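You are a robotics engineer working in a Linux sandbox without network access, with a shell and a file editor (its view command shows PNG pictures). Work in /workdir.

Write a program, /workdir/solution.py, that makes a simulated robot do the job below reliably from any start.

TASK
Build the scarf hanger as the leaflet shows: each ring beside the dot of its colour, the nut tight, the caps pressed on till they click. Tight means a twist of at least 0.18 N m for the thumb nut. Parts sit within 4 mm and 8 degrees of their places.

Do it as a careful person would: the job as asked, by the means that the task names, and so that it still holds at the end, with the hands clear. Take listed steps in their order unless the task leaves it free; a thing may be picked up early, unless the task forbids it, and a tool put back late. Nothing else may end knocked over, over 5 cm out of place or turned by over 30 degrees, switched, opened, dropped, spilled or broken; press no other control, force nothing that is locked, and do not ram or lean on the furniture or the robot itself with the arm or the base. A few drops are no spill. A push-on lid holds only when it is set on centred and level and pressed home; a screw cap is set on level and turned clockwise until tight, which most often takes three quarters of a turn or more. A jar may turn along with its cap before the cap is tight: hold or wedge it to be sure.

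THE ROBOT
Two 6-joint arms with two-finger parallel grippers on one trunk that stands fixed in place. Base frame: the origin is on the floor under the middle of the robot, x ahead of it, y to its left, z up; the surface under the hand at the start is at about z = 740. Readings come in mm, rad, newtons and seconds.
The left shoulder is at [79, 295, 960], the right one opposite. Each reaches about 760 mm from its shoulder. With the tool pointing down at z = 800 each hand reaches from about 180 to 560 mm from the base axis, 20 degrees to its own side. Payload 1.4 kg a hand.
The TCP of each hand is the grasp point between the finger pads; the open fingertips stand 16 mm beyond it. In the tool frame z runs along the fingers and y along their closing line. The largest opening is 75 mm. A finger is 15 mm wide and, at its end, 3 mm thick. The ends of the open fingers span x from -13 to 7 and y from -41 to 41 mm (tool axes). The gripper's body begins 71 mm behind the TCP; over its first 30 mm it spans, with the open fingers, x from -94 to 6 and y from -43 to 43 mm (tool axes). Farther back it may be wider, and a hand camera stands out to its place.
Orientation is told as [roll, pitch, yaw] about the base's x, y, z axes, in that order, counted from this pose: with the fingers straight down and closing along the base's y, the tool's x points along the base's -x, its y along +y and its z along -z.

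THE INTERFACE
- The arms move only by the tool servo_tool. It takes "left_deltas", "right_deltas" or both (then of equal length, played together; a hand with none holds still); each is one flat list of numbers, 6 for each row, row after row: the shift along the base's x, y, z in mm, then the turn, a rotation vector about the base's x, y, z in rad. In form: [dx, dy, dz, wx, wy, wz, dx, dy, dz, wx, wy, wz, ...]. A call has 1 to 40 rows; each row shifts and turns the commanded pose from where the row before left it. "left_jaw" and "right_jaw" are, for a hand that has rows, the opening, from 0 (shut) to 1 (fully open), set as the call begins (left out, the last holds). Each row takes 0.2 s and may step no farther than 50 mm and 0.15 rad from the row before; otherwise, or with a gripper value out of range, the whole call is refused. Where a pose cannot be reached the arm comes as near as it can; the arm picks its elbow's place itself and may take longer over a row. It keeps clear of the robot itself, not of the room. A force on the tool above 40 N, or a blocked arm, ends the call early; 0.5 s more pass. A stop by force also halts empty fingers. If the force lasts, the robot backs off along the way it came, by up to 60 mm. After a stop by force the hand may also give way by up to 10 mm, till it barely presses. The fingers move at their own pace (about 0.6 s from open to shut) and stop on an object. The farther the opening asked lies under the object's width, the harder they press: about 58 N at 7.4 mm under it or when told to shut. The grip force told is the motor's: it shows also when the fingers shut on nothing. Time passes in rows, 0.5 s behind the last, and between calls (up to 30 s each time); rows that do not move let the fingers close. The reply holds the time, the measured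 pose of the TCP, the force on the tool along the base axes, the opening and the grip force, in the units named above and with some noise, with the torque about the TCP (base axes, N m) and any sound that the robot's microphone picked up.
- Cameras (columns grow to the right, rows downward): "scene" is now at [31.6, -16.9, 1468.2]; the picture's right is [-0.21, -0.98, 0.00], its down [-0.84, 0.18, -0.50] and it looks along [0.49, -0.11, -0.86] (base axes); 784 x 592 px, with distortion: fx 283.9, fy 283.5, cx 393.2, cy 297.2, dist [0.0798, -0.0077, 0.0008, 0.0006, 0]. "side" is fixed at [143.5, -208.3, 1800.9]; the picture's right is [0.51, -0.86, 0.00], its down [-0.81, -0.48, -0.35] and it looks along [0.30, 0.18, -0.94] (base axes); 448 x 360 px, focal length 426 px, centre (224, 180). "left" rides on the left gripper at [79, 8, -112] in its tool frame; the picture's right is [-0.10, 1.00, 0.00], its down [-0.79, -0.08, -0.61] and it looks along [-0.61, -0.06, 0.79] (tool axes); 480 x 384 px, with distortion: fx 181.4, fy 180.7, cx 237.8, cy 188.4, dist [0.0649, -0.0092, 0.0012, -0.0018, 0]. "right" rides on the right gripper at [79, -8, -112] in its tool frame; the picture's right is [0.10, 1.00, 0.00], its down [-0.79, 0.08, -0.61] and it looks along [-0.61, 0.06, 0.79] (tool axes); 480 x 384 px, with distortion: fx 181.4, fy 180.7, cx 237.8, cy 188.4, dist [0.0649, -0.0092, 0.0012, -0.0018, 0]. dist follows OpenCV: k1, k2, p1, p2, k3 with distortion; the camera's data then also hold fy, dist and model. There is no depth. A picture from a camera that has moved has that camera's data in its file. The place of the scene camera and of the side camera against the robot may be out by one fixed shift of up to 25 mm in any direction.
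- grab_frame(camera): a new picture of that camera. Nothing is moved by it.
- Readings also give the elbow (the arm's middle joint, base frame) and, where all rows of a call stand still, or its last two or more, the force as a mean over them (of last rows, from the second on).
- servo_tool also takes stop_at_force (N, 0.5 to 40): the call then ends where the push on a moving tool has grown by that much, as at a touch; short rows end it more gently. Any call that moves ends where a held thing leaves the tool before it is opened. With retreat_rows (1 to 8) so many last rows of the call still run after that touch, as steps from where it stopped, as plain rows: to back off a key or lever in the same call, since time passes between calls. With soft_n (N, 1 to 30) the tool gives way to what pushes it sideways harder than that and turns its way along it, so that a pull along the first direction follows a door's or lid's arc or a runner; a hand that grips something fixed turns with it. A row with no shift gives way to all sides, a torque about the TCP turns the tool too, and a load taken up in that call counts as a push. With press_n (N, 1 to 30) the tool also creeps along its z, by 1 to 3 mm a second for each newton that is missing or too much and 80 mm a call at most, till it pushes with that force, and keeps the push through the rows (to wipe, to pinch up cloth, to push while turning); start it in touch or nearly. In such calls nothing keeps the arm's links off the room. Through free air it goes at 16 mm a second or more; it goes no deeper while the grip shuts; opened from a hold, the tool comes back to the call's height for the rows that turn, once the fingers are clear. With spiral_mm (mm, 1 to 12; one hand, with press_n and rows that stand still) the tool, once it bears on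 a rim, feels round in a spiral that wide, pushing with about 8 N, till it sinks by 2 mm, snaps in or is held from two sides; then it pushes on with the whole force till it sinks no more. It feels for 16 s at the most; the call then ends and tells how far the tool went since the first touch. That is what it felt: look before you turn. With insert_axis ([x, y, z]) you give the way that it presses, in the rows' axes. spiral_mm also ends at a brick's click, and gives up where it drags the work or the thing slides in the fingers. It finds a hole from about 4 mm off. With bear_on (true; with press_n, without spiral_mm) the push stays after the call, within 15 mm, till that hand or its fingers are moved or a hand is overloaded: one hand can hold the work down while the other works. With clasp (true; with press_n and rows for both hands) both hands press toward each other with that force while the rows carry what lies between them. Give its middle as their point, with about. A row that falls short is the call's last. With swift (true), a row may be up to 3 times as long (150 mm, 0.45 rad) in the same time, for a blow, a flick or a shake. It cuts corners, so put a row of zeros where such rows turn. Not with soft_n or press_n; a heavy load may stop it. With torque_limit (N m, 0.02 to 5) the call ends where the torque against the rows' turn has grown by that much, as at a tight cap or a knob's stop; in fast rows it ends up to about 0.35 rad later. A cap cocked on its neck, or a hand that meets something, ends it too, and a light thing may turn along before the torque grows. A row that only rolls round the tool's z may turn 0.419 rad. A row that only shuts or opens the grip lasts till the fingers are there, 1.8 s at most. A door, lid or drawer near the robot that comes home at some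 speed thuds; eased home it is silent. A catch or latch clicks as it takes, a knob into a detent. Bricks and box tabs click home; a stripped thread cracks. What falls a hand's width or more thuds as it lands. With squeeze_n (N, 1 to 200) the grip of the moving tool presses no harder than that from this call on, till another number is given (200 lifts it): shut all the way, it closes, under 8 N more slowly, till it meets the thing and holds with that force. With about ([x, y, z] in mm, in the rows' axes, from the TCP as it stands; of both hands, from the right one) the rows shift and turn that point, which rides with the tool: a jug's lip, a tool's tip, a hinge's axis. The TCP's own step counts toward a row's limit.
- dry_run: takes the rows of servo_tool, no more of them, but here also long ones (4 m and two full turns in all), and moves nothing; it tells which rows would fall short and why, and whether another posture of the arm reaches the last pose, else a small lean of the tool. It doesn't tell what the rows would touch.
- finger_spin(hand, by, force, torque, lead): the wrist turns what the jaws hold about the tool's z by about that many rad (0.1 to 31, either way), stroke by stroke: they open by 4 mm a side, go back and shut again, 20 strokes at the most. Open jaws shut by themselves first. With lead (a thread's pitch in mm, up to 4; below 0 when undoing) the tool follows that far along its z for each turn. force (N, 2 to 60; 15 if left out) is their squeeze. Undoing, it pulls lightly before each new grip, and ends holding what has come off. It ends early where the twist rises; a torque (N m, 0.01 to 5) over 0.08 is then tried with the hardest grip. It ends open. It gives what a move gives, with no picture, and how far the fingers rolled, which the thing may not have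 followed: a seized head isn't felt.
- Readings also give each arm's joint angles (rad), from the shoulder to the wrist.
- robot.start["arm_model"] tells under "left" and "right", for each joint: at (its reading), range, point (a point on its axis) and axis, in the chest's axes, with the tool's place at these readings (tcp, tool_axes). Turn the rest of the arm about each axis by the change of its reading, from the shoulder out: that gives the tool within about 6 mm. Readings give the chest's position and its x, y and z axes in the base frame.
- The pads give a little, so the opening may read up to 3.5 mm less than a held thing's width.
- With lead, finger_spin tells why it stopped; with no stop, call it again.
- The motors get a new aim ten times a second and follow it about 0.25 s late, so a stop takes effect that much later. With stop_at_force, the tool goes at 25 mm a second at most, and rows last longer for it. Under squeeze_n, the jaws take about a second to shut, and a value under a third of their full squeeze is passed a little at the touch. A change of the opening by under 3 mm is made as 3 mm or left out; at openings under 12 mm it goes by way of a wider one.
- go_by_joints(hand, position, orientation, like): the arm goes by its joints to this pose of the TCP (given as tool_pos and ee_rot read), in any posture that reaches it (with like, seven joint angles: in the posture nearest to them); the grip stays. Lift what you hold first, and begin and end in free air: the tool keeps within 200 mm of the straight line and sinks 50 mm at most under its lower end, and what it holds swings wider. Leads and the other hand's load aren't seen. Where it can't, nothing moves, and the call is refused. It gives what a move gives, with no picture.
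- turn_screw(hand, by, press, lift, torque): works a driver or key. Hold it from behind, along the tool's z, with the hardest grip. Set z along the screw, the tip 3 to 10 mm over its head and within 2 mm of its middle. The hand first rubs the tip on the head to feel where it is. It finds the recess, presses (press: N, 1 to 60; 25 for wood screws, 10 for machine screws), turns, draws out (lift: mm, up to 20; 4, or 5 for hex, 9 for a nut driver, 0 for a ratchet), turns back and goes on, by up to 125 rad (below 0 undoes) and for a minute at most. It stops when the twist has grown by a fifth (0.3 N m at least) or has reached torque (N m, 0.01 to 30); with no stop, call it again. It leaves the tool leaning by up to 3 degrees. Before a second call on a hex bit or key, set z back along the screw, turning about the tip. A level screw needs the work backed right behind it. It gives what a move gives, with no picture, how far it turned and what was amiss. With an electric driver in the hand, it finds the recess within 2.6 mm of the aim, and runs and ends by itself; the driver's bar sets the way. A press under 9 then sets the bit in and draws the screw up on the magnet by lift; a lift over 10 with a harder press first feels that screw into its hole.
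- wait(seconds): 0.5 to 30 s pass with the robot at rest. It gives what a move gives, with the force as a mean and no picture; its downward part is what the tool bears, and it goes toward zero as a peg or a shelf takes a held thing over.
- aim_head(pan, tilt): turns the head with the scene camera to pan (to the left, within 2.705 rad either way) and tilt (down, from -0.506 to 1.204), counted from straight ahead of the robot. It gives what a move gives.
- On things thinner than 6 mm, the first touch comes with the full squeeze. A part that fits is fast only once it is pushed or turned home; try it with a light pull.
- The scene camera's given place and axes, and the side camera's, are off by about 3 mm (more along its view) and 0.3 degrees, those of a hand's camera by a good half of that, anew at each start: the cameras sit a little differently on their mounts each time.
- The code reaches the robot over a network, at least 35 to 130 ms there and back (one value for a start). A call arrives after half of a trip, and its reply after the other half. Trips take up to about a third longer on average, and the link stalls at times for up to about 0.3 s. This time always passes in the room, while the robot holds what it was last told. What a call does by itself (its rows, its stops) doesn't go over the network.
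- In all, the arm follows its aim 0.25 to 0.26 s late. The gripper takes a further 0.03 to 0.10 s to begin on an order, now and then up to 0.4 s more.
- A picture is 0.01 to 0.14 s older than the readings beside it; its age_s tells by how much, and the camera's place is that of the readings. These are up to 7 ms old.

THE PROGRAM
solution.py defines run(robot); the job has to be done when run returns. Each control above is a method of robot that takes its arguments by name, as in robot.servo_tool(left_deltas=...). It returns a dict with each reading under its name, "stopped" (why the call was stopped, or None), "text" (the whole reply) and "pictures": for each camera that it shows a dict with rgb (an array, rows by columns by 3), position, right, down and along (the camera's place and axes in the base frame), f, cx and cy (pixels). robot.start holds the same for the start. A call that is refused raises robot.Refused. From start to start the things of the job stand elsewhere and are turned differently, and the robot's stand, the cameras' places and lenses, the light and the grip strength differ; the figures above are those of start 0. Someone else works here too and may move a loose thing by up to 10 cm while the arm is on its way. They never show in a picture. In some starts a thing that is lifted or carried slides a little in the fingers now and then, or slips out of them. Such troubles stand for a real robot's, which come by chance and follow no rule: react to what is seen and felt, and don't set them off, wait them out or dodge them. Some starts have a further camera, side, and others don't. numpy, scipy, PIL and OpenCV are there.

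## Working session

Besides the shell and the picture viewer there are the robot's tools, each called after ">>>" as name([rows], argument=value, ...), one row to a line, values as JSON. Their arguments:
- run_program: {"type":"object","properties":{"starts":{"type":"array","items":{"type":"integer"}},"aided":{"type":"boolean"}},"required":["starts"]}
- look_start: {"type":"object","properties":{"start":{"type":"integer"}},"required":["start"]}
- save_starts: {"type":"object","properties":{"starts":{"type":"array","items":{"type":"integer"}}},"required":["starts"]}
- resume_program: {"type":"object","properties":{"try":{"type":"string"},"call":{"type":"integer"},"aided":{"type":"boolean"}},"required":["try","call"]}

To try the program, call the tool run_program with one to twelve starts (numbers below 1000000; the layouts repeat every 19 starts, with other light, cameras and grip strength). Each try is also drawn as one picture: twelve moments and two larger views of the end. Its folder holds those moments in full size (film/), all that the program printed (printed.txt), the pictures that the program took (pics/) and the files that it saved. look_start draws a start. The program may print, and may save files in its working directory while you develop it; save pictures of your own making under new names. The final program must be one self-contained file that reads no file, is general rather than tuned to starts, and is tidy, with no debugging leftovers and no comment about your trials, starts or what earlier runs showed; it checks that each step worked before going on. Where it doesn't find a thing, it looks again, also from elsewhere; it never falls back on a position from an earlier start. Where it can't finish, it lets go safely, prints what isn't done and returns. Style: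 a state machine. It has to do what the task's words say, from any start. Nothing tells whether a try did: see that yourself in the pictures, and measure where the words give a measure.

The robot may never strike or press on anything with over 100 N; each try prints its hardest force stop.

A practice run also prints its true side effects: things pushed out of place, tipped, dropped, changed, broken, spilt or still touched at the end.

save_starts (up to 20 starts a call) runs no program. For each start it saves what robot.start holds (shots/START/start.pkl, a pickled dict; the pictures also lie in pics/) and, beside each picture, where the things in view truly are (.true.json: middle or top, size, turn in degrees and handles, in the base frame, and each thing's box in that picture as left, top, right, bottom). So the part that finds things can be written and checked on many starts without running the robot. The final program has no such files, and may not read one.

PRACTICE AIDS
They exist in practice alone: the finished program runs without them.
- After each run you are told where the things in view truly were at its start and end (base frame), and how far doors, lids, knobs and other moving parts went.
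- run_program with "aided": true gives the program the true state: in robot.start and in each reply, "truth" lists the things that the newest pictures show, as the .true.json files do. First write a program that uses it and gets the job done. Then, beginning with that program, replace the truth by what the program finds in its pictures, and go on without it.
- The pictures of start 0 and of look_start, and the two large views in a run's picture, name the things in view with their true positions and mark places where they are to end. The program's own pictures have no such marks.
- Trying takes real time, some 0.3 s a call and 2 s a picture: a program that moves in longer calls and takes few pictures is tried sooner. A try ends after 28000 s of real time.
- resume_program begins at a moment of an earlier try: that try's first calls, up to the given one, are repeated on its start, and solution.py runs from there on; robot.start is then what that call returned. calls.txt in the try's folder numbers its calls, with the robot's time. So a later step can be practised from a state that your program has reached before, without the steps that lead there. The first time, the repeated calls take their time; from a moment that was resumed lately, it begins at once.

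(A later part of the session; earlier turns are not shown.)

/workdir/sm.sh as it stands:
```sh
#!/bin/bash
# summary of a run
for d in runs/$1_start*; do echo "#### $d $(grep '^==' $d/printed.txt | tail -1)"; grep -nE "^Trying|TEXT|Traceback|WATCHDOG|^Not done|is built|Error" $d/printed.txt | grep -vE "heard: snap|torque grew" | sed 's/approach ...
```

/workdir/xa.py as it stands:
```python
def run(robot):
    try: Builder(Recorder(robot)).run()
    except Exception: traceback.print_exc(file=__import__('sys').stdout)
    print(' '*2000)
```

>>> run_program(starts=[40,43,47,49,51,54,55,44,53,41,45,48])

```text
start 40: the program ran to its end; ended at 986 s after 462 calls; force stops 0; side effects: hanger ring green is still touched; picture: runs/029_start40/film.png
truly, at the start (base frame, mm): hanger bar middle [352.0, 105.0, 755.0], turned 91.0 degrees; hanger ring middle [370.0, -418.0, 746.0], turned -94.0 degrees; hanger ring middle [564.0, -240.0, 746.0], turned 41.0 degrees; hanger ring middle [320.0, -160.0, 746.0], turned 75.0 degrees; hanger ring middle [333.0, -279.0, 746.0], turned -59.0 degrees; hanger ring middle [446.0, -250.0, 746.0], turned -80.0 degrees; hanger hook middle [458.0, 406.0, 746.0], turned -39.0 degrees; clamp disc middle [593.0, 389.0, 744.0], turned 30.0 degrees; thumb nut middle [457.0, 170.0, 746.0], turned 168.0 degrees; ring cap middle [278.0, 211.0, 747.0], turned 96.0 degrees; ring cap middle [456.0, 280.0, 747.0], turned 51.0 degrees; ring cap middle [312.0, 420.0, 747.0], turned 150.0 degrees; ring cap middle [310.0, 358.0, 747.0], turned -148.0 degrees; ring cap middle [361.0, 411.0, 747.0], turned -171.0 degrees; lip balm middle [240.0, -575.0, 772.0], turned -90.0 degrees; red tape gun middle [174.0, 634.0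, 769.0], turned 10.0 degrees
truly, at the end (base frame, mm): hanger bar middle [373.0, 111.0, 756.0], turned 80.0 degrees; hanger ring middle [402.0, -52.0, 746.0], turned 81.0 degrees; hanger ring middle [416.0, 25.0, 746.0], turned 82.0 degrees; hanger ring middle [428.0, 100.0, 746.0], turned 80.0 degrees; hanger ring middle [333.0, -279.0, 746.0], turned -59.0 degrees; hanger ring middle [446.0, -250.0, 746.0], turned -80.0 degrees; hanger hook middle [313.0, 122.0, 746.0], turned 80.0 degrees; clamp disc middle [355.0, 114.0, 756.0], turned -79.0 degrees; thumb nut middle [355.0, 114.0, 766.0], turned 48.0 degrees; ring cap middle [278.0, 211.0, 747.0], turned 96.0 degrees; ring cap middle [307.0, 258.0, 747.0], turned 52.0 degrees; ring cap middle [312.0, 420.0, 747.0], turned 150.0 degrees; ring cap middle [310.0, 358.0, 747.0], turned -148.0 degrees; ring cap middle [361.0, 411.0, 747.0], turned -171.0 degrees; leaflet middle [585.0, 57.0, 888.0], turned -90.0 degrees; red tape gun middle [174.0, 634.0, 769.0], turned 10.0 degrees
 line 1466, in run
    self.state = getattr(self, self.state.name.lower())()
                 ~~~~~~~~~~~~~~~~~~~~~~~~~~~~~~~~~~~~~~^^
  File "solution.py", line 1788, in mount
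    arm.touch_down(hold.pose[2, 3] - goal[2, 3])
    ~~~~~~~~~~~~~~^^^^^^^^^^^^^^^^^^^^^^^^^^^^^^
  File "solution.py", line 780, in touch_down
    note("  touch", self.stance[2], self.reply[self.hand + "_mean force"])
                                    ~~~~~~~~~~^^^^^^^^^^^^^^^^^^^^^^^^^^^
KeyError: 'right_mean force'

start 43: the program ran to its end; ended at 1610 s after 918 calls; force stops 0; side effects: none; picture: runs/029_start43/film.png
truly, at the start (base frame, mm): hanger bar middle [451.0, -67.0, 755.0], turned -71.0 degrees; hanger ring middle [554.0, -478.0, 746.0], turned -58.0 degrees; hanger ring middle [665.0, -403.0, 746.0], turned 83.0 degrees; hanger ring middle [446.0, -375.0, 746.0], turned -99.0 degrees; hanger ring middle [430.0, -487.0, 746.0], turned -38.0 degrees; hanger ring middle [547.0, -347.0, 746.0], turned -173.0 degrees; hanger hook middle [622.0, 268.0, 746.0], turned -180.0 degrees; clamp disc middle [626.0, 167.0, 744.0], turned -74.0 degrees; thumb nut middle [533.0, 181.0, 746.0], turned 134.0 degrees; ring cap middle [395.0, 178.0, 747.0], turned 74.0 degrees; ring cap middle [470.0, 160.0, 747.0], turned -130.0 degrees; ring cap middle [457.0, 200.0, 747.0], turned 135.0 degrees; ring cap middle [474.0, 312.0, 747.0], turned -155.0 degrees; ring cap middle [414.0, 233.0, 747.0], turned -62.0 degrees; red tape gun middle [274.0, 484.0, 769.0], turned 10.0 degrees; brown carton right wall middle [240.0, 710.0, 744.0], turned to 2.0 degrees (shut 90.0, open 0.0)
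truly, at the end (base frame, mm): hanger bar middle [467.0, -76.0, 756.0], turned -92.0 degrees; hanger ring middle [416.0, 80.0, 746.0], turned -90.0 degrees; hanger ring middle [414.0, 2.0, 746.0], turned -90.0 degrees; hanger ring middle [411.0, -76.0, 746.0], turned -90.0 degrees; hanger ring middle [408.0, -153.0, 746.0], turned -90.0 degrees; hanger ring middle [405.0, -231.0, 746.0], turned -90.0 degrees; hanger hook middle [527.0, -78.0, 746.0], turned -92.0 degrees; clamp disc middle [484.0, -77.0, 756.0], turned -65.0 degrees; thumb nut middle [484.0, -77.0, 766.0], turned 104.0 degrees; ring cap middle [438.0, -153.0, 758.0], turned 77.0 degrees; ring cap middle [436.0, -231.0, 758.0], turned -125.0 degrees; ring cap middle [444.0, 3.0, 758.0], turned 140.0 degrees; ring cap middle [441.0, -75.0, 758.0], turned -151.0 degrees; ring cap middle [447.0, 81.0, 758.0], turned -59.0 degrees; red tape gun middle [274.0, 484.0, 769.0], turned 10.0 degrees; perfume roller middle [180.0, -725.0, 774.0], turned -90.0 degrees
truly, parts that move: brown carton right wall turns from 90 (shut) to 0 (open) degrees: 2 at the start, 2 to 2 on the way, 2 at the end
[466.96 199.54 751.9 ] r[ 1.47  0.74 54.05] sw0.24 [ 0.08 -0.04  0.01] 15.40
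slid [ 0.19 -0.12 -0.01] [ 0.    1.05 -0.01]
sight [ 0.43 -0.83  1.65] [ 1.26  0.7  -0.01]
DEPTH 6.45 [ 0.43 -0.83]
  press 12.89 3.55 5.50
  press 12.59 4.66 10.20
  press 12.19 7.96 14.80
  TEXT 913 heard: snap
  press 10.91 9.60 18.50
== 916 SURVEY 1604s real 1336
survey n138/0.89 p[481.98 -79.23 739.24] r[  0.23  -0.05 -92.37] sw0.01 []
== 918 PLAN 1610s real 1339
== 918 FINISH 1610s real 1339
The hanger is built.

start 47: the program ran to its end; ended at 1569 s after 827 calls; force stops 0; side effects: none; picture: runs/029_start47/film.png
truly, at the start (base frame, mm): hanger bar middle [471.0, -58.0, 755.0], turned -93.0 degrees; hanger ring middle [545.0, -441.0, 746.0], turned 119.0 degrees; hanger ring middle [634.0, -306.0, 746.0], turned -101.0 degrees; hanger ring middle [356.0, -204.0, 746.0], turned -26.0 degrees; hanger ring middle [420.0, -454.0, 746.0], turned -99.0 degrees; hanger ring middle [420.0, -357.0, 746.0], turned -75.0 degrees; hanger hook middle [446.0, 355.0, 746.0], turned 72.0 degrees; clamp disc middle [577.0, 214.0, 744.0], turned -55.0 degrees; thumb nut middle [516.0, 188.0, 746.0], turned -161.0 degrees; ring cap middle [371.0, 91.0, 747.0], turned 109.0 degrees; ring cap middle [391.0, 183.0, 747.0], turned 80.0 degrees; ring cap middle [337.0, 247.0, 747.0], turned -8.0 degrees; ring cap middle [460.0, 214.0, 747.0], turned -113.0 degrees; ring cap middle [351.0, 348.0, 747.0], turned -15.0 degrees; lip balm middle [290.0, -675.0, 772.0], turned -90.0 degrees; rolled undercap middle [210.0, -675.0, 775.0], turned -90.0 degrees
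truly, at the end (base frame, mm): hanger bar middle [415.0, -51.0, 756.0], turned -91.0 degrees; hanger ring middle [359.0, 107.0, 746.0], turned -93.0 degrees; hanger ring middle [359.0, 29.0, 746.0], turned -92.0 degrees; hanger ring middle [358.0, -50.0, 746.0], turned -91.0 degrees; hanger ring middle [358.0, -128.0, 746.0], turned -91.0 degrees; hanger ring middle [357.0, -206.0, 746.0], turned -91.0 degrees; hanger hook middle [475.0, -52.0, 746.0], turned -90.0 degrees; clamp disc middle [433.0, -52.0, 756.0], turned -54.0 degrees; thumb nut middle [432.0, -51.0, 766.0], turned 115.0 degrees; ring cap middle [389.0, -51.0, 758.0], turned 114.0 degrees; ring cap middle [389.0, -129.0, 758.0], turned 85.0 degrees; ring cap middle [391.0, 105.0, 758.0], turned -3.0 degrees; ring cap middle [388.0, -207.0, 758.0], turned -131.0 degrees; ring cap middle [390.0, 27.0, 758.0], turned -8.0 degrees; red tape gun middle [224.0, 534.0, 769.0], turned 10.0 degrees; rolled undercap middle [210.0, -675.0, 775.0], turned -90.0 degrees
truly, parts that move: brown carton right wall turns from 90 (shut) to 0 (open) degrees: 2 at the start, 2 to 2 on the way, 2 at the end
.11 -0.25] 2.24
grip n17/0.74 p[366.47 237.44 752.77] r[ 0.46  0.02 65.74] sw0.04 [0.05 0.16 0.  ] 15.20
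slid [ 0.09  0.06 -0.01] [-0.    0.46 -0.  ]
sight [-0.01 -0.09  2.21] [0.36 0.02 0.  ]
DEPTH 5.89 [-0.01 -0.09]
  press 13.03 4.26 6.90
  press 12.73 6.83 11.60
  TEXT 822 heard: snap
  press 11.25 9.79 15.10
== 825 SURVEY 1563s real 1246
survey n128/0.90 p[418.72 -36.55 744.69] r[ -0.02  -0.11 -90.41] sw0.06 []
== 827 PLAN 1569s real 1249
== 827 FINISH 1569s real 1249
The hanger is built.

start 49: the program ran to its end; ended at 2221 s after 1107 calls; force stops 0; side effects: hanger ring blue is still touched; picture: runs/029_start49/film.png
truly, at the start (base frame, mm): hanger bar middle [462.0, -103.0, 755.0], turned -86.0 degrees; hanger ring middle [536.0, -504.0, 746.0], turned -29.0 degrees; hanger ring middle [659.0, -427.0, 746.0], turned 3.0 degrees; hanger ring middle [427.0, -400.0, 746.0], turned 169.0 degrees; hanger ring middle [415.0, -514.0, 746.0], turned 99.0 degrees; hanger ring middle [555.0, -377.0, 746.0], turned -77.0 degrees; hanger hook middle [643.0, 276.0, 746.0], turned -179.0 degrees; clamp disc middle [569.0, 315.0, 744.0], turned 54.0 degrees; thumb nut middle [548.0, 66.0, 746.0], turned -14.0 degrees; ring cap middle [473.0, 177.0, 747.0], turned 88.0 degrees; ring cap middle [521.0, 158.0, 747.0], turned -148.0 degrees; ring cap middle [459.0, 128.0, 747.0], turned -175.0 degrees; ring cap middle [502.0, 253.0, 747.0], turned -118.0 degrees; ring cap middle [403.0, 307.0, 747.0], turned -164.0 degrees; red tape gun middle [274.0, 484.0, 769.0], turned 10.0 degrees; brown carton right wall middle [240.0, 710.0, 744.0], turned to 2.0 degrees (shut 90.0, open 0.0)
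truly, at the end (base frame, mm): hanger bar middle [453.0, -34.0, 756.0], turned -98.0 degrees; hanger ring middle [419.0, 127.0, 746.0], turned -96.0 degrees; hanger ring middle [407.0, 50.0, 746.0], turned -96.0 degrees; hanger ring middle [396.0, -27.0, 746.0], turned -96.0 degrees; hanger ring middle [166.0, -13.0, 78.0], turned 120.0 degrees; hanger ring middle [373.0, -179.0, 746.0], turned -100.0 degrees; hanger hook middle [512.0, -44.0, 746.0], turned -100.0 degrees; clamp disc middle [469.0, -37.0, 756.0], turned 46.0 degrees; thumb nut middle [470.0, -37.0, 766.0], turned -59.0 degrees; ring cap middle [416.0, -108.0, 758.0], turned -142.0 degrees; ring cap middle [450.0, 124.0, 758.0], turned -150.0 degrees; ring cap middle [422.0, 162.0, 747.0], turned -176.0 degrees; ring cap middle [439.0, 46.0, 758.0], turned -121.0 degrees; ring cap middle [427.0, -31.0, 758.0], turned -165.0 degrees; red tape gun middle [274.0, 484.0, 769.0], turned 10.0 degrees; perfume roller middle [180.0, -725.0, 774.0], turned -90.0 degrees
truly, parts that move: brown carton right wall turns from 90 (shut) to 0 (open) degrees: 2 at the start, 2 to 2 on the way, 2 at the end
37.24] r[  0.03   0.17 -98.29] sw-0.12 ['ca']
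== 1106 PLAN 2174s real 1787
Trying to choose the next step: no hand can bring the cap to its place.
== 1106 RECOVER 2174s real 1791
== 1106 SURVEY 2174s real 1791
survey n90/0.70 p[451.18 -17.73 736.65] r[  0.02   0.16 -98.28] sw-0.11 ['ca']
== 1107 PLAN 2174s real 1794
Trying to choose the next step: no hand can bring the cap to its place.
== 1107 RECOVER 2174s real 1799
== 1107 SURVEY 2174s real 1799
== 1107 FINISH 2174s real 1799
Not done: cap.

start 51: the program ran to its end; ended at 1851 s after 1007 calls; force stops 0; side effects: none; picture: runs/029_start51/film.png
truly, at the start (base frame, mm): hanger bar middle [452.0, -1.0, 755.0], turned -94.0 degrees; hanger ring middle [660.0, -362.0, 746.0], turned 95.0 degrees; hanger ring middle [676.0, -270.0, 746.0], turned -98.0 degrees; hanger ring middle [404.0, -306.0, 746.0], turned 3.0 degrees; hanger ring middle [476.0, -417.0, 746.0], turned 168.0 degrees; hanger ring middle [552.0, -280.0, 746.0], turned -29.0 degrees; hanger hook middle [494.0, 373.0, 746.0], turned -133.0 degrees; clamp disc middle [632.0, 249.0, 744.0], turned 172.0 degrees; thumb nut middle [537.0, 192.0, 746.0], turned -93.0 degrees; ring cap middle [372.0, 140.0, 747.0], turned 132.0 degrees; ring cap middle [482.0, 258.0, 747.0], turned 80.0 degrees; ring cap middle [386.0, 268.0, 747.0], turned 62.0 degrees; ring cap middle [531.0, 147.0, 747.0], turned -133.0 degrees; ring cap middle [407.0, 384.0, 747.0], turned 122.0 degrees; rolled undercap middle [260.0, -625.0, 775.0], turned -90.0 degrees; lip balm middle [340.0, -625.0, 772.0], turned -90.0 degrees
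truly, at the end (base frame, mm): hanger bar middle [478.0, -54.0, 756.0], turned -96.0 degrees; hanger ring middle [438.0, 107.0, 746.0], turned -96.0 degrees; hanger ring middle [429.0, 29.0, 746.0], turned -96.0 degrees; hanger ring middle [421.0, -48.0, 746.0], turned -96.0 degrees; hanger ring middle [412.0, -126.0, 746.0], turned -96.0 degrees; hanger ring middle [404.0, -203.0, 746.0], turned -96.0 degrees; hanger hook middle [537.0, -61.0, 746.0], turned -97.0 degrees; clamp disc middle [495.0, -56.0, 756.0], turned 158.0 degrees; thumb nut middle [495.0, -56.0, 766.0], turned -160.0 degrees; ring cap middle [461.0, 26.0, 758.0], turned 133.0 degrees; ring cap middle [452.0, -52.0, 758.0], turned 80.0 degrees; ring cap middle [469.0, 103.0, 758.0], turned 62.0 degrees; ring cap middle [444.0, -129.0, 758.0], turned -131.0 degrees; ring cap middle [436.0, -207.0, 758.0], turned 123.0 degrees; rolled undercap middle [260.0, -625.0, 775.0], turned -90.0 degrees; red tape gun middle [274.0, 584.0, 769.0], turned 10.0 degrees
truly, parts that move: brown carton right wall turns from 90 (shut) to 0 (open) degrees: 2 at the start, 2 to 2 on the way, 2 at the end
 0.39 41.7 ] sw-0.01 [-0.06 -0.02  0.  ] 15.40
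slid [ 0.41  0.05 -0.01] [-0.    0.7  -0.01]
sight [ 0.21 -0.4   3.45] [ 0.59  0.26 -0.  ]
DEPTH 4.65 [ 0.21 -0.4 ]
  press 13.68 2.59 5.00
  press 13.28 4.50 9.60
  press 12.89 6.82 14.20
  press 12.59 9.14 18.90
  TEXT 1002 heard: snap
  press 11.59 11.26 22.90
== 1005 SURVEY 1845s real 1440
survey n132/0.92 p[471.65 -56.9  738.75] r[  0.22  -0.13 -96.39] sw-0.03 []
== 1007 PLAN 1850s real 1443
== 1007 FINISH 1850s real 1443
The hanger is built.

start 54: the program ran to its end; ended at 1698 s after 915 calls; force stops 0; side effects: none; picture: runs/029_start54/film.png
truly, at the start (base frame, mm): hanger bar middle [450.0, -55.0, 755.0], turned -90.0 degrees; hanger ring middle [563.0, -456.0, 746.0], turned 179.0 degrees; hanger ring middle [643.0, -336.0, 746.0], turned -84.0 degrees; hanger ring middle [362.0, -335.0, 746.0], turned 161.0 degrees; hanger ring middle [423.0, -451.0, 746.0], turned 138.0 degrees; hanger ring middle [478.0, -339.0, 746.0], turned -114.0 degrees; hanger hook middle [577.0, 336.0, 746.0], turned -122.0 degrees; clamp disc middle [530.0, 69.0, 744.0], turned -137.0 degrees; thumb nut middle [542.0, 236.0, 746.0], turned 171.0 degrees; ring cap middle [415.0, 217.0, 747.0], turned 134.0 degrees; ring cap middle [420.0, 257.0, 747.0], turned -3.0 degrees; ring cap middle [334.0, 186.0, 747.0], turned 128.0 degrees; ring cap middle [481.0, 221.0, 747.0], turned 120.0 degrees; ring cap middle [405.0, 335.0, 747.0], turned -7.0 degrees; lip balm middle [290.0, -675.0, 772.0], turned -90.0 degrees; rolled undercap middle [210.0, -675.0, 775.0], turned -90.0 degrees
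truly, at the end (base frame, mm): hanger bar middle [423.0, -43.0, 756.0], turned -96.0 degrees; hanger ring middle [382.0, 119.0, 746.0], turned -96.0 degrees; hanger ring middle [374.0, 41.0, 746.0], turned -96.0 degrees; hanger ring middle [366.0, -37.0, 746.0], turned -96.0 degrees; hanger ring middle [359.0, -114.0, 746.0], turned -97.0 degrees; hanger ring middle [352.0, -192.0, 746.0], turned -96.0 degrees; hanger hook middle [483.0, -49.0, 746.0], turned -95.0 degrees; clamp disc middle [440.0, -45.0, 756.0], turned -108.0 degrees; thumb nut middle [441.0, -44.0, 766.0], turned 111.0 degrees; ring cap middle [390.0, -118.0, 758.0], turned 135.0 degrees; ring cap middle [383.0, -195.0, 758.0], turned 0.0 degrees; ring cap middle [413.0, 115.0, 758.0], turned 130.0 degrees; ring cap middle [405.0, 37.0, 758.0], turned 121.0 degrees; ring cap middle [398.0, -40.0, 758.0], turned -6.0 degrees; red tape gun middle [224.0, 534.0, 769.0], turned 10.0 degrees; rolled undercap middle [210.0, -675.0, 775.0], turned -90.0 degrees
truly, parts that move: brown carton right top flap turns from 90 (shut) to 0 (open) degrees: -0 at the start, -0 to -0 on the way, -0 at the end
[ 408.17 -160.08  754.  ] r[0.21 0.43 5.97] sw-0.09 [0.08 0.08 0.  ] 15.80
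slid [-0.19  0.08 -0.  ] [ 0.01  0.18 -0.  ]
sight [-0.57 -0.38  2.45] [ 0.2   0.34 -0.  ]
DEPTH 5.65 [-0.57 -0.38]
  press 15.73 4.38 6.80
  press 15.63 6.62 11.70
  press 15.21 8.91 16.30
  TEXT 910 heard: snap
  press 14.00 12.50 20.10
== 913 SURVEY 1692s real 1337
survey n145/0.95 p[432.86 -43.94 739.79] r[  0.11   0.02 -95.38] sw-0.02 []
== 915 PLAN 1698s real 1341
== 915 FINISH 1698s real 1341
The hanger is built.

start 55: the program ran to its end; ended at 1859 s after 967 calls; force stops 0; side effects: none; picture: runs/029_start55/film.png
truly, at the start (base frame, mm): hanger bar middle [367.0, -36.0, 755.0], turned 94.0 degrees; hanger ring middle [513.0, -426.0, 746.0], turned -145.0 degrees; hanger ring middle [618.0, -324.0, 746.0], turned -10.0 degrees; hanger ring middle [381.0, -312.0, 746.0], turned -98.0 degrees; hanger ring middle [394.0, -472.0, 746.0], turned 118.0 degrees; hanger ring middle [508.0, -319.0, 746.0], turned -90.0 degrees; hanger hook middle [573.0, 297.0, 746.0], turned -18.0 degrees; clamp disc middle [457.0, 68.0, 744.0], turned 86.0 degrees; thumb nut middle [515.0, 4.0, 746.0], turned 49.0 degrees; ring cap middle [452.0, 183.0, 747.0], turned 102.0 degrees; ring cap middle [452.0, 128.0, 747.0], turned -35.0 degrees; ring cap middle [489.0, 347.0, 747.0], turned -100.0 degrees; ring cap middle [530.0, 179.0, 747.0], turned -80.0 degrees; ring cap middle [425.0, 250.0, 747.0], turned -175.0 degrees; leaflet middle [633.0, -38.0, 888.0], turned -90.0 degrees; red tape gun middle [224.0, 534.0, 769.0], turned 10.0 degrees
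truly, at the end (base frame, mm): hanger bar middle [393.0, -77.0, 756.0], turned 80.0 degrees; hanger ring middle [420.0, -239.0, 746.0], turned 83.0 degrees; hanger ring middle [434.0, -162.0, 746.0], turned 83.0 degrees; hanger ring middle [448.0, -85.0, 746.0], turned 82.0 degrees; hanger ring middle [462.0, -8.0, 746.0], turned 83.0 degrees; hanger ring middle [476.0, 68.0, 746.0], turned 83.0 degrees; hanger hook middle [333.0, -66.0, 746.0], turned 79.0 degrees; clamp disc middle [375.0, -74.0, 756.0], turned 25.0 degrees; thumb nut middle [376.0, -74.0, 766.0], turned 5.0 degrees; ring cap middle [404.0, -158.0, 758.0], turned 98.0 degrees; ring cap middle [390.0, -235.0, 758.0], turned -39.0 degrees; ring cap middle [432.0, -5.0, 758.0], turned -103.0 degrees; ring cap middle [446.0, 72.0, 758.0], turned -84.0 degrees; ring cap middle [418.0, -81.0, 758.0], turned -179.0 degrees; red tape gun middle [224.0, 534.0, 769.0], turned 10.0 degrees; rolled undercap middle [210.0, -675.0, 775.0], turned -90.0 degrees
truly, parts that move: brown carton right wall turns from 90 (shut) to 0 (open) degrees: 2 at the start, 2 to 2 on the way, 2 at the end
p[329.55 311.23 752.62] r[ 0.19 -0.1  30.16] sw0.21 [-0.31 -0.04  0.01] 15.60
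slid [ 0.47 -0.1  -0.22] [ 0.    0.2  -0.01]
sight [-0.61  0.13  2.28] [ 0.17 -0.13  0.  ]
DEPTH 5.82 [-0.61  0.13]
  press 14.77 4.60 7.70
  press 14.36 6.49 12.30
  press 13.95 10.15 16.90
  TEXT 962 heard: snap
  press 12.54 11.02 20.70
== 965 SURVEY 1852s real 1442
survey n90/0.90 p[399.68 -68.11 740.07] r[-0.06 -0.12 80.23] sw-0.05 []
== 967 PLAN 1859s real 1446
== 967 FINISH 1859s real 1446
The hanger is built.

start 44: the program ran to its end; ended at 2123 s after 1114 calls; force stops 0; side effects: none; picture: runs/029_start44/film.png
truly, at the start (base frame, mm): hanger bar middle [542.0, -105.0, 755.0], turned -90.0 degrees; hanger ring middle [621.0, -582.0, 746.0], turned -96.0 degrees; hanger ring middle [718.0, -442.0, 746.0], turned 103.0 degrees; hanger ring middle [478.0, -392.0, 746.0], turned -78.0 degrees; hanger ring middle [572.0, -480.0, 746.0], turned 179.0 degrees; hanger ring middle [594.0, -365.0, 746.0], turned -107.0 degrees; hanger hook middle [604.0, 340.0, 746.0], turned 143.0 degrees; clamp disc middle [446.0, 234.0, 744.0], turned 39.0 degrees; thumb nut middle [611.0, 174.0, 746.0], turned 134.0 degrees; ring cap middle [461.0, 70.0, 747.0], turned 106.0 degrees; ring cap middle [622.0, 77.0, 747.0], turned 49.0 degrees; ring cap middle [437.0, 132.0, 747.0], turned -70.0 degrees; ring cap middle [534.0, 234.0, 747.0], turned 33.0 degrees; ring cap middle [505.0, 325.0, 747.0], turned -58.0 degrees; red tape gun middle [324.0, 484.0, 769.0], turned 10.0 degrees; perfume roller middle [230.0, -725.0, 774.0], turned -90.0 degrees
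truly, at the end (base frame, mm): hanger bar middle [508.0, -148.0, 756.0], turned -90.0 degrees; hanger ring middle [449.0, 7.0, 746.0], turned -88.0 degrees; hanger ring middle [450.0, -71.0, 746.0], turned -89.0 degrees; hanger ring middle [450.0, -148.0, 746.0], turned -89.0 degrees; hanger ring middle [451.0, -227.0, 746.0], turned -88.0 degrees; hanger ring middle [452.0, -304.0, 746.0], turned -90.0 degrees; hanger hook middle [569.0, -148.0, 746.0], turned -89.0 degrees; clamp disc middle [526.0, -148.0, 756.0], turned 51.0 degrees; thumb nut middle [525.0, -148.0, 766.0], turned 42.0 degrees; ring cap middle [482.0, -70.0, 758.0], turned 102.0 degrees; ring cap middle [484.0, -304.0, 758.0], turned 48.0 degrees; ring cap middle [481.0, 8.0, 758.0], turned -77.0 degrees; ring cap middle [483.0, -226.0, 758.0], turned 29.0 degrees; ring cap middle [482.0, -148.0, 758.0], turned -62.0 degrees; red tape gun middle [324.0, 484.0, 769.0], turned 10.0 degrees; perfume roller middle [230.0, -725.0, 774.0], turned -90.0 degrees
truly, parts that move: brown carton right bottom flap turns from 90 (shut) to 0 (open) degrees: -0 at the start, -0 to -0 on the way, -0 at the end
 0.03  0.  ] 15.10
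slid [ 0.43 -0.16 -0.01] [ 0.    0.96 -0.01]
sight [ 0.43 -0.27  1.5 ] [ 0.87  0.22 -0.  ]
DEPTH 6.60 [ 0.43 -0.27]
  press 13.21 2.71 5.80
  press 12.81 5.10 10.40
  press 12.71 6.44 15.30
  press 12.51 8.04 20.10
  press 12.10 9.66 24.70
  TEXT 1109 heard: snap
  press 11.07 11.26 28.70
== 1112 SURVEY 2117s real 1586
survey n108/0.92 p[ 524.15 -148.17  739.2 ] r[  0.1   -0.07 -89.42] sw0.02 []
== 1114 PLAN 2123s real 1589
== 1114 FINISH 2123s real 1589
The hanger is built.

start 53: the program ran to its end; ended at 822 s after 275 calls; force stops 0; side effects: none; picture: runs/029_start53/film.png
truly, at the start (base frame, mm): hanger bar middle [352.0, 31.0, 755.0], turned 92.0 degrees; hanger ring middle [470.0, -335.0, 746.0], turned -84.0 degrees; hanger ring middle [581.0, -372.0, 746.0], turned -43.0 degrees; hanger ring middle [355.0, -267.0, 746.0], turned -131.0 degrees; hanger ring middle [427.0, -429.0, 746.0], turned -65.0 degrees; hanger ring middle [490.0, -197.0, 746.0], turned 175.0 degrees; hanger hook middle [580.0, 346.0, 746.0], turned 19.0 degrees; clamp disc middle [672.0, 301.0, 744.0], turned 20.0 degrees; thumb nut middle [522.0, 202.0, 746.0], turned -70.0 degrees; ring cap middle [427.0, 205.0, 747.0], turned 121.0 degrees; ring cap middle [380.0, 282.0, 747.0], turned -56.0 degrees; ring cap middle [426.0, 254.0, 747.0], turned 137.0 degrees; ring cap middle [369.0, 339.0, 747.0], turned 28.0 degrees; ring cap middle [472.0, 311.0, 747.0], turned -179.0 degrees; leaflet middle [639.0, 15.0, 888.0], turned -90.0 degrees; red tape gun middle [224.0, 584.0, 769.0], turned 10.0 degrees
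truly, at the end (base frame, mm): hanger bar middle [430.0, -7.0, 755.0], turned 91.0 degrees; hanger ring middle [470.0, -335.0, 746.0], turned -84.0 degrees; hanger ring middle [581.0, -372.0, 746.0], turned -43.0 degrees; hanger ring middle [355.0, -267.0, 746.0], turned -131.0 degrees; hanger ring middle [427.0, -429.0, 746.0], turned -65.0 degrees; hanger ring middle [511.0, -271.0, 746.0], turned -7.0 degrees; hanger hook middle [374.0, -11.0, 759.0], turned 92.0 degrees; clamp disc middle [672.0, 301.0, 744.0], turned 20.0 degrees; thumb nut middle [522.0, 202.0, 746.0], turned -70.0 degrees; ring cap middle [457.0, 234.0, 747.0], turned 122.0 degrees; ring cap middle [380.0, 282.0, 747.0], turned -56.0 degrees; ring cap middle [426.0, 254.0, 747.0], turned 137.0 degrees; ring cap middle [369.0, 339.0, 747.0], turned 28.0 degrees; ring cap middle [472.0, 311.0, 747.0], turned -179.0 degrees; red tape gun middle [224.0, 584.0, 769.0], turned 10.0 degrees; rolled undercap middle [210.0, -625.0, 775.0], turned -90.0 degrees
truly, parts that move: brown carton right bottom flap turns from 90 (shut) to 0 (open) degrees: -0 at the start, -0 to -0 on the way, -0 at the end; brown carton right top flap turns from 90 (shut) to 0 (open) degrees: -0 at the start, -0 to -0 on the way, -0 at the end; brown carton right wall turns from 90 (shut) to 0 (open) degrees: 2 at the start, 2 to 2 on the way, 2 at the end
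804s real 586
== 274 SURVEY 804s real 586
survey n191/0.66 p[431.98 -14.58 746.24] r[-0.29 -0.24 90.73] sw-0.04 ['ho', 'cl', 'th', 'pu', 'or', 'gr', 'bl', 'pi', 'ca', 'ca', 'ca', 'ca', 'ca']
== 275 PLAN 804s real 589
Trying to choose the next step: no hand can bring the hook to its place.
== 275 RECOVER 804s real 593
== 275 SURVEY 804s real 593
== 275 FINISH 804s real 593
Not done: hook, clamp disc, thumb nut, purple ring, orange ring, green ring, blue ring, pink ring, cap, cap, cap, cap, cap.

start 41: the program ran to its end; ended at 1168 s after 510 calls; force stops 0; side effects: none; picture: runs/029_start41/film.png
truly, at the start (base frame, mm): hanger bar middle [497.0, -48.0, 755.0], turned 113.0 degrees; hanger ring middle [586.0, -444.0, 746.0], turned -151.0 degrees; hanger ring middle [671.0, -344.0, 746.0], turned -98.0 degrees; hanger ring middle [443.0, -344.0, 746.0], turned 2.0 degrees; hanger ring middle [459.0, -489.0, 746.0], turned -123.0 degrees; hanger ring middle [563.0, -303.0, 746.0], turned -89.0 degrees; hanger hook middle [494.0, 357.0, 746.0], turned 6.0 degrees; clamp disc middle [636.0, 277.0, 744.0], turned 119.0 degrees; thumb nut middle [582.0, 246.0, 746.0], turned 92.0 degrees; ring cap middle [405.0, 237.0, 747.0], turned -98.0 degrees; ring cap middle [443.0, 178.0, 747.0], turned 104.0 degrees; ring cap middle [461.0, 252.0, 747.0], turned -88.0 degrees; ring cap middle [388.0, 299.0, 747.0], turned 87.0 degrees; ring cap middle [384.0, 364.0, 747.0], turned 90.0 degrees; rolled undercap middle [260.0, -675.0, 775.0], turned -90.0 degrees; lip balm middle [340.0, -675.0, 772.0], turned -90.0 degrees
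truly, at the end (base frame, mm): hanger bar middle [441.0, 27.0, 756.0], turned 81.0 degrees; hanger ring middle [473.0, -137.0, 746.0], turned 81.0 degrees; hanger ring middle [402.0, -244.0, 757.0], turned -118.0 degrees; hanger ring middle [438.0, -345.0, 746.0], turned 11.0 degrees; hanger ring middle [459.0, -489.0, 746.0], turned -123.0 degrees; hanger ring middle [432.0, -242.0, 746.0], turned -117.0 degrees; hanger hook middle [382.0, 37.0, 746.0], turned 81.0 degrees; clamp disc middle [423.0, 29.0, 756.0], turned 129.0 degrees; thumb nut middle [424.0, 29.0, 766.0], turned 10.0 degrees; ring cap middle [405.0, 237.0, 747.0], turned -98.0 degrees; ring cap middle [421.0, 199.0, 747.0], turned 104.0 degrees; ring cap middle [461.0, 252.0, 747.0], turned -88.0 degrees; ring cap middle [388.0, 299.0, 747.0], turned 87.0 degrees; ring cap middle [384.0, 364.0, 747.0], turned 90.0 degrees; red tape gun middle [274.0, 534.0, 769.0], turned 10.0 degrees; perfume roller middle [180.0, -675.0, 774.0], turned -90.0 degrees
truly, parts that move: brown carton right wall turns from 90 (shut) to 0 (open) degrees: 2 at the start, 2 to 2 on the way, 2 at the end
, 'ca']
== 507 PLAN 1154s real 901
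HOP orange ring right [  0.  -43.5   2.2  57.8] 0.00 [ 441.27 -269.68] [ 391.63 -460.21] False 2.22
== 507 PICK 1154s real 902
pick orange ring n41/0.33 p[ 444.48 -264.51  743.62] r[  -0.     -0.02 -114.21] sw-0.05 [3.21 5.17 3.62]
Trying to take a part: the orange ring is not where it was.
== 509 RECOVER 1162s real 905
== 509 SURVEY 1162s real 905
== 510 FINISH 1168s real 907
Not done: orange ring, green ring, blue ring, purple ring, cap, cap, cap, cap, cap.

start 45: the program ran to its end; ended at 1307 s after 699 calls; force stops 0; side effects: none; picture: runs/029_start45/film.png
truly, at the start (base frame, mm): hanger bar middle [344.0, 26.0, 755.0], turned -98.0 degrees; hanger ring middle [560.0, -399.0, 746.0], turned -101.0 degrees; hanger ring middle [581.0, -287.0, 746.0], turned -105.0 degrees; hanger ring middle [355.0, -264.0, 746.0], turned -35.0 degrees; hanger ring middle [376.0, -418.0, 746.0], turned 62.0 degrees; hanger ring middle [456.0, -161.0, 746.0], turned 3.0 degrees; hanger hook middle [536.0, 343.0, 746.0], turned -49.0 degrees; clamp disc middle [487.0, 216.0, 744.0], turned -70.0 degrees; thumb nut middle [473.0, 145.0, 746.0], turned 146.0 degrees; ring cap middle [337.0, 296.0, 747.0], turned 154.0 degrees; ring cap middle [448.0, 279.0, 747.0], turned 71.0 degrees; ring cap middle [293.0, 323.0, 747.0], turned 62.0 degrees; ring cap middle [341.0, 257.0, 747.0], turned 67.0 degrees; ring cap middle [396.0, 399.0, 747.0], turned -127.0 degrees; lip balm middle [240.0, -625.0, 772.0], turned -90.0 degrees; scarf slide middle [275.0, -700.0, 750.0], turned -90.0 degrees
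truly, at the end (base frame, mm): hanger bar middle [384.0, 26.0, 756.0], turned -102.0 degrees; hanger ring middle [360.0, 191.0, 746.0], turned -102.0 degrees; hanger ring middle [344.0, 115.0, 746.0], turned -103.0 degrees; hanger ring middle [328.0, 39.0, 746.0], turned -103.0 degrees; hanger ring middle [312.0, -37.0, 746.0], turned -103.0 degrees; hanger ring middle [296.0, -114.0, 746.0], turned -102.0 degrees; hanger hook middle [442.0, 15.0, 746.0], turned -101.0 degrees; clamp disc middle [400.0, 23.0, 756.0], turned -71.0 degrees; thumb nut middle [401.0, 23.0, 766.0], turned 118.0 degrees; ring cap middle [391.0, 184.0, 758.0], turned 148.0 degrees; ring cap middle [359.0, 31.0, 758.0], turned 65.0 degrees; ring cap middle [375.0, 108.0, 758.0], turned 56.0 degrees; ring cap middle [343.0, -45.0, 758.0], turned 61.0 degrees; ring cap middle [327.0, -121.0, 758.0], turned -135.0 degrees; red tape gun middle [174.0, 584.0, 769.0], turned 10.0 degrees; lip balm middle [240.0, -625.0, 772.0], turned -90.0 degrees
truly, parts that move: brown carton right top flap turns from 90 (shut) to 0 (open) degrees: -0 at the start, -0 to -0 on the way, -0 at the end
 [ 0.01  0.05 -0.  ] 15.60
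slid [ 0.29  0.05 -0.  ] [0.   0.44 0.  ]
sight [-0.73 -0.42  2.09] [ 0.21  0.55 -0.  ]
DEPTH 6.01 [-0.73 -0.42]
  press 15.25 1.53 2.40
  press 14.62 4.63 6.80
  press 14.28 4.70 11.50
  press 13.65 6.34 15.90
  press 13.25 8.02 20.50
  TEXT 693 heard: snap
  press 12.26 8.59 24.50
== 696 SURVEY 1297s real 1050
survey n140/0.98 p[386.15  23.43 738.48] r[   0.12   -0.12 -101.88] sw-0.02 []
== 699 PLAN 1307s real 1055
== 699 FINISH 1307s real 1055
The hanger is built.

start 48: the program ran to its end; ended at 1442 s after 724 calls; force stops 0; side effects: none; picture: runs/029_start48/film.png
truly, at the start (base frame, mm): hanger bar middle [334.0, -24.0, 755.0], turned -81.0 degrees; hanger ring middle [511.0, -405.0, 746.0], turned -94.0 degrees; hanger ring middle [568.0, -303.0, 746.0], turned 113.0 degrees; hanger ring middle [341.0, -286.0, 746.0], turned -88.0 degrees; hanger ring middle [338.0, -429.0, 746.0], turned -15.0 degrees; hanger ring middle [455.0, -314.0, 746.0], turned -87.0 degrees; hanger hook middle [573.0, 327.0, 746.0], turned 125.0 degrees; clamp disc middle [470.0, 417.0, 744.0], turned -49.0 degrees; thumb nut middle [536.0, 237.0, 746.0], turned 165.0 degrees; ring cap middle [339.0, 266.0, 747.0], turned -72.0 degrees; ring cap middle [355.0, 221.0, 747.0], turned 98.0 degrees; ring cap middle [321.0, 308.0, 747.0], turned -54.0 degrees; ring cap middle [409.0, 384.0, 747.0], turned -38.0 degrees; ring cap middle [466.0, 353.0, 747.0], turned -103.0 degrees; red tape gun middle [174.0, 584.0, 769.0], turned 10.0 degrees; lip balm middle [240.0, -625.0, 772.0], turned -90.0 degrees
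truly, at the end (base frame, mm): hanger bar middle [328.0, -18.0, 756.0], turned -91.0 degrees; hanger ring middle [275.0, 140.0, 746.0], turned -92.0 degrees; hanger ring middle [273.0, 62.0, 746.0], turned -91.0 degrees; hanger ring middle [272.0, -15.0, 746.0], turned -93.0 degrees; hanger ring middle [271.0, -94.0, 746.0], turned -91.0 degrees; hanger ring middle [270.0, -171.0, 746.0], turned -93.0 degrees; hanger hook middle [390.0, -19.0, 746.0], turned -91.0 degrees; clamp disc middle [347.0, -18.0, 756.0], turned -55.0 degrees; thumb nut middle [346.0, -18.0, 766.0], turned 159.0 degrees; ring cap middle [303.0, -17.0, 758.0], turned -67.0 degrees; ring cap middle [300.0, -173.0, 758.0], turned 44.0 degrees; ring cap middle [305.0, 139.0, 758.0], turned -48.0 degrees; ring cap middle [302.0, -95.0, 758.0], turned -32.0 degrees; ring cap middle [304.0, 61.0, 758.0], turned -101.0 degrees; red tape gun middle [174.0, 584.0, 769.0], turned 10.0 degrees; rolled undercap middle [160.0, -625.0, 775.0], turned -90.0 degrees

slid [ 0.52  0.15 -0.01] [-0.    1.04 -0.01]
sight [ 0.38 -0.03  3.12] [-0.19 -0.91  0.  ]
DEPTH 4.98 [ 0.38 -0.03]
  press 16.44 2.48 6.60
  press 16.23 3.36 11.40
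  press 15.91 5.66 16.10
  press 15.60 5.41 20.80
  press 15.26 6.96 25.50
  press 14.93 8.31 30.20
  TEXT 718 heard: snap
  press 13.92 9.40 34.20
== 721 SURVEY 1430s real 1104
survey n116/0.86 p[338.21 -14.9  739.63] r[  0.09  -0.17 -91.11] sw-0.07 []
== 724 PLAN 1442s real 1110
== 724 FINISH 1442s real 1110
The hanger is built.
```

```bash
cd /workdir; sed -i "s/print(' '\*2000)/print('-'*2000)/" xa.py; ./sm.sh 029 14 130
```

```text
#### runs/029_start40 == 442 MOUNT 968s real 775
38:Trying to take a part: the thumb nut is not where it was.
257:Trying to take a part: a finger has landed on something beside the orange ring.
317:  TEXT 447 right hand out of reach, row 2 (row 2: the arm can't take that pose from this posture; short by 6.0 mm and 0.0 rad)
321:  TEXT 449 right hand out of reach, row 2 (row 2: the arm can't take that pose from this posture; short by 5.0 mm and 0.0 rad)
349:Traceback (most recent call last):
362:KeyError: 'right_mean force'
#### runs/029_start41 == 510 FINISH 1168s real 907
164:Trying to turn the nut tight: the fingers did not close on the nut.
176:  TEXT 295 stopped in row 3 (left hand): the held thing left the tool; the commanded pose is now the measured one
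194:Trying to turn the nut tight: the fingers did not close on the nut.
223:Trying to take a part: a finger has landed on something beside the pink ring.
271:Trying to take a part: the orange ring is not where it was.
279:Trying to take a part: the orange ring is not where it was.
365:Not done: orange ring, green ring, blue ring, purple ring, cap, cap, cap, cap, cap.
#### runs/029_start43 == 918 FINISH 1610s real 1339
682:Trying to put the part on its pin: the cap does not go on its pin.
813:The hanger is built.
#### runs/029_start44 == 1114 FINISH 2123s real 1589
2:Trying to find the bar, the table and the leaflet: the bar is not in sight.
109:Trying to take a part: the clamp disc is not where it was.
222:Trying to turn the nut tight: the fingers did not close on the nut.
244:Trying to turn the nut tight: the fingers did not close on the nut.
387:Trying to put the part on its pin: the orange ring has slid in the fingers.
762:The hanger is built.
#### runs/029_start45 == 699 FINISH 1307s real 1055
578:The hanger is built.
#### runs/029_start47 == 827 FINISH 1569s real 1249
37:Trying to take a part: the green ring is not where it was.
658:The hanger is built.
#### runs/029_start48 == 724 FINISH 1442s real 1110
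567:The hanger is built.
#### runs/029_start49 == 1107 FINISH 2174s real 1799
2:Trying to find the bar, the table and the leaflet: the leaflet or the dots are not in sight.
13:Trying to learn where an arm truly is: the bar has not stayed in sight and in place.
23:Trying to learn where an arm truly is: the bar has not stayed in sight and in place.
85:Trying to take a part: the hook is not where it was.
255:Trying to put the part on its pin: the hook does not go on its pin.
264:Trying to take a part: the hook is not where it was.
604:  TEXT 777 right hand out of reach, row 3 (row 3: the arm can't take that pose from this posture; short by 9.0 mm and 0.0 rad)
606:  TEXT 778 heard: thud
609:Trying to put the part on its pin: the bar is not where it was.
630:  TEXT 823 right hand out of reach, row 2 (row 2: the arm can't take that pose from this posture; short by 5.0 mm and 0.0 rad)
634:Trying to put the part on its pin: the bar is not where it was.
642:Trying to choose the next step: no hand can bring the cap to its place.
677:  TEXT 894 right hand out of reach, row 13 (row 13: the arm can't take that pose from this posture; short by 3.0 mm and 0.017 
678:  TEXT 900 right hand out of reach, row 3 (row 3: joint 4 at its end (1 is at the shoulder); short by 9.0 mm and 0.0 rad)
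#### runs/029_start51 == 1007 FINISH 1850s real 1443
56:  TEXT 95 left hand out of reach, row 3 (row 3: the arm is stretched; short by 6.0 mm and 0.0 rad)
60:  TEXT 98 left hand out of reach, row 1 (row 1: the arm is stretched; short by 8.0 mm and 0.0 rad)
83:Trying to put the part on its pin: the hook has slid in the fingers.
120:Trying to put the part on its pin: the bar is not where it was.
262:Trying to put the part on its pin: the clamp disc has slid in the fingers.
396:Trying to take a part: the pink ring is not where it was.
404:Trying to take a part: the pink ring is not where it was.
820:The hanger is built.
#### runs/029_start53 == 275 FINISH 804s real 593
27:Trying to take a part: the purple ring is not where it was.
102:Trying to see that the part sits in its seat: the hook does not sit in its seat.
110:Trying to take a part: the hook is not where it was.
125:Trying to take a part: the hook is not where it was.
175:Trying to choose the next step: no hand can bring the hook to its place.
180:Trying to choose the next step: no hand can bring the hook to its place.
199:Not done: hook, clamp disc, thumb nut, purple ring, orange ring, green ring, blue ring, pink ring, cap, cap, cap, cap, cap.
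#### runs/029_start54 == 915 FINISH 1698s real 1341
212:  TEXT 216 stopped in row 11 (left hand): the held thing left the tool; the commanded pose is now the measured one
213:Trying to put the part on its pin: the left arm was stopped: stopped in row 11 (left hand): the held thing left the tool; the 
281:Trying to put the part on its pin: the thumb nut has slid in the fingers.
292:Trying to turn the nut tight: the fingers did not close on the nut.
304:Trying to turn the nut tight: the fingers did not close on the nut.
313:  TEXT 383 stopped in row 4 (right hand): the held thing left the tool; the commanded pose is now the measured one
364:Trying to take a part: the pink ring is not where it was.
769:The hanger is built.
#### runs/029_start55 == 967 FINISH 1859s real 1446
48:Trying to take a part: the thumb nut is not where it was.
145:Trying to put the part on its pin: the clamp disc has slid in the fingers.
160:Trying to put the part on its pin: the clamp disc has slid in the fingers.
245:Trying to turn the nut tight: the fingers did not close on the nut.
253:Trying to turn the nut tight: the fingers did not close on the nut.
319:Trying to take a part: the orange ring is not where it was.
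327:Trying to take a part: the orange ring is not where it was.
761:The hanger is built.
```

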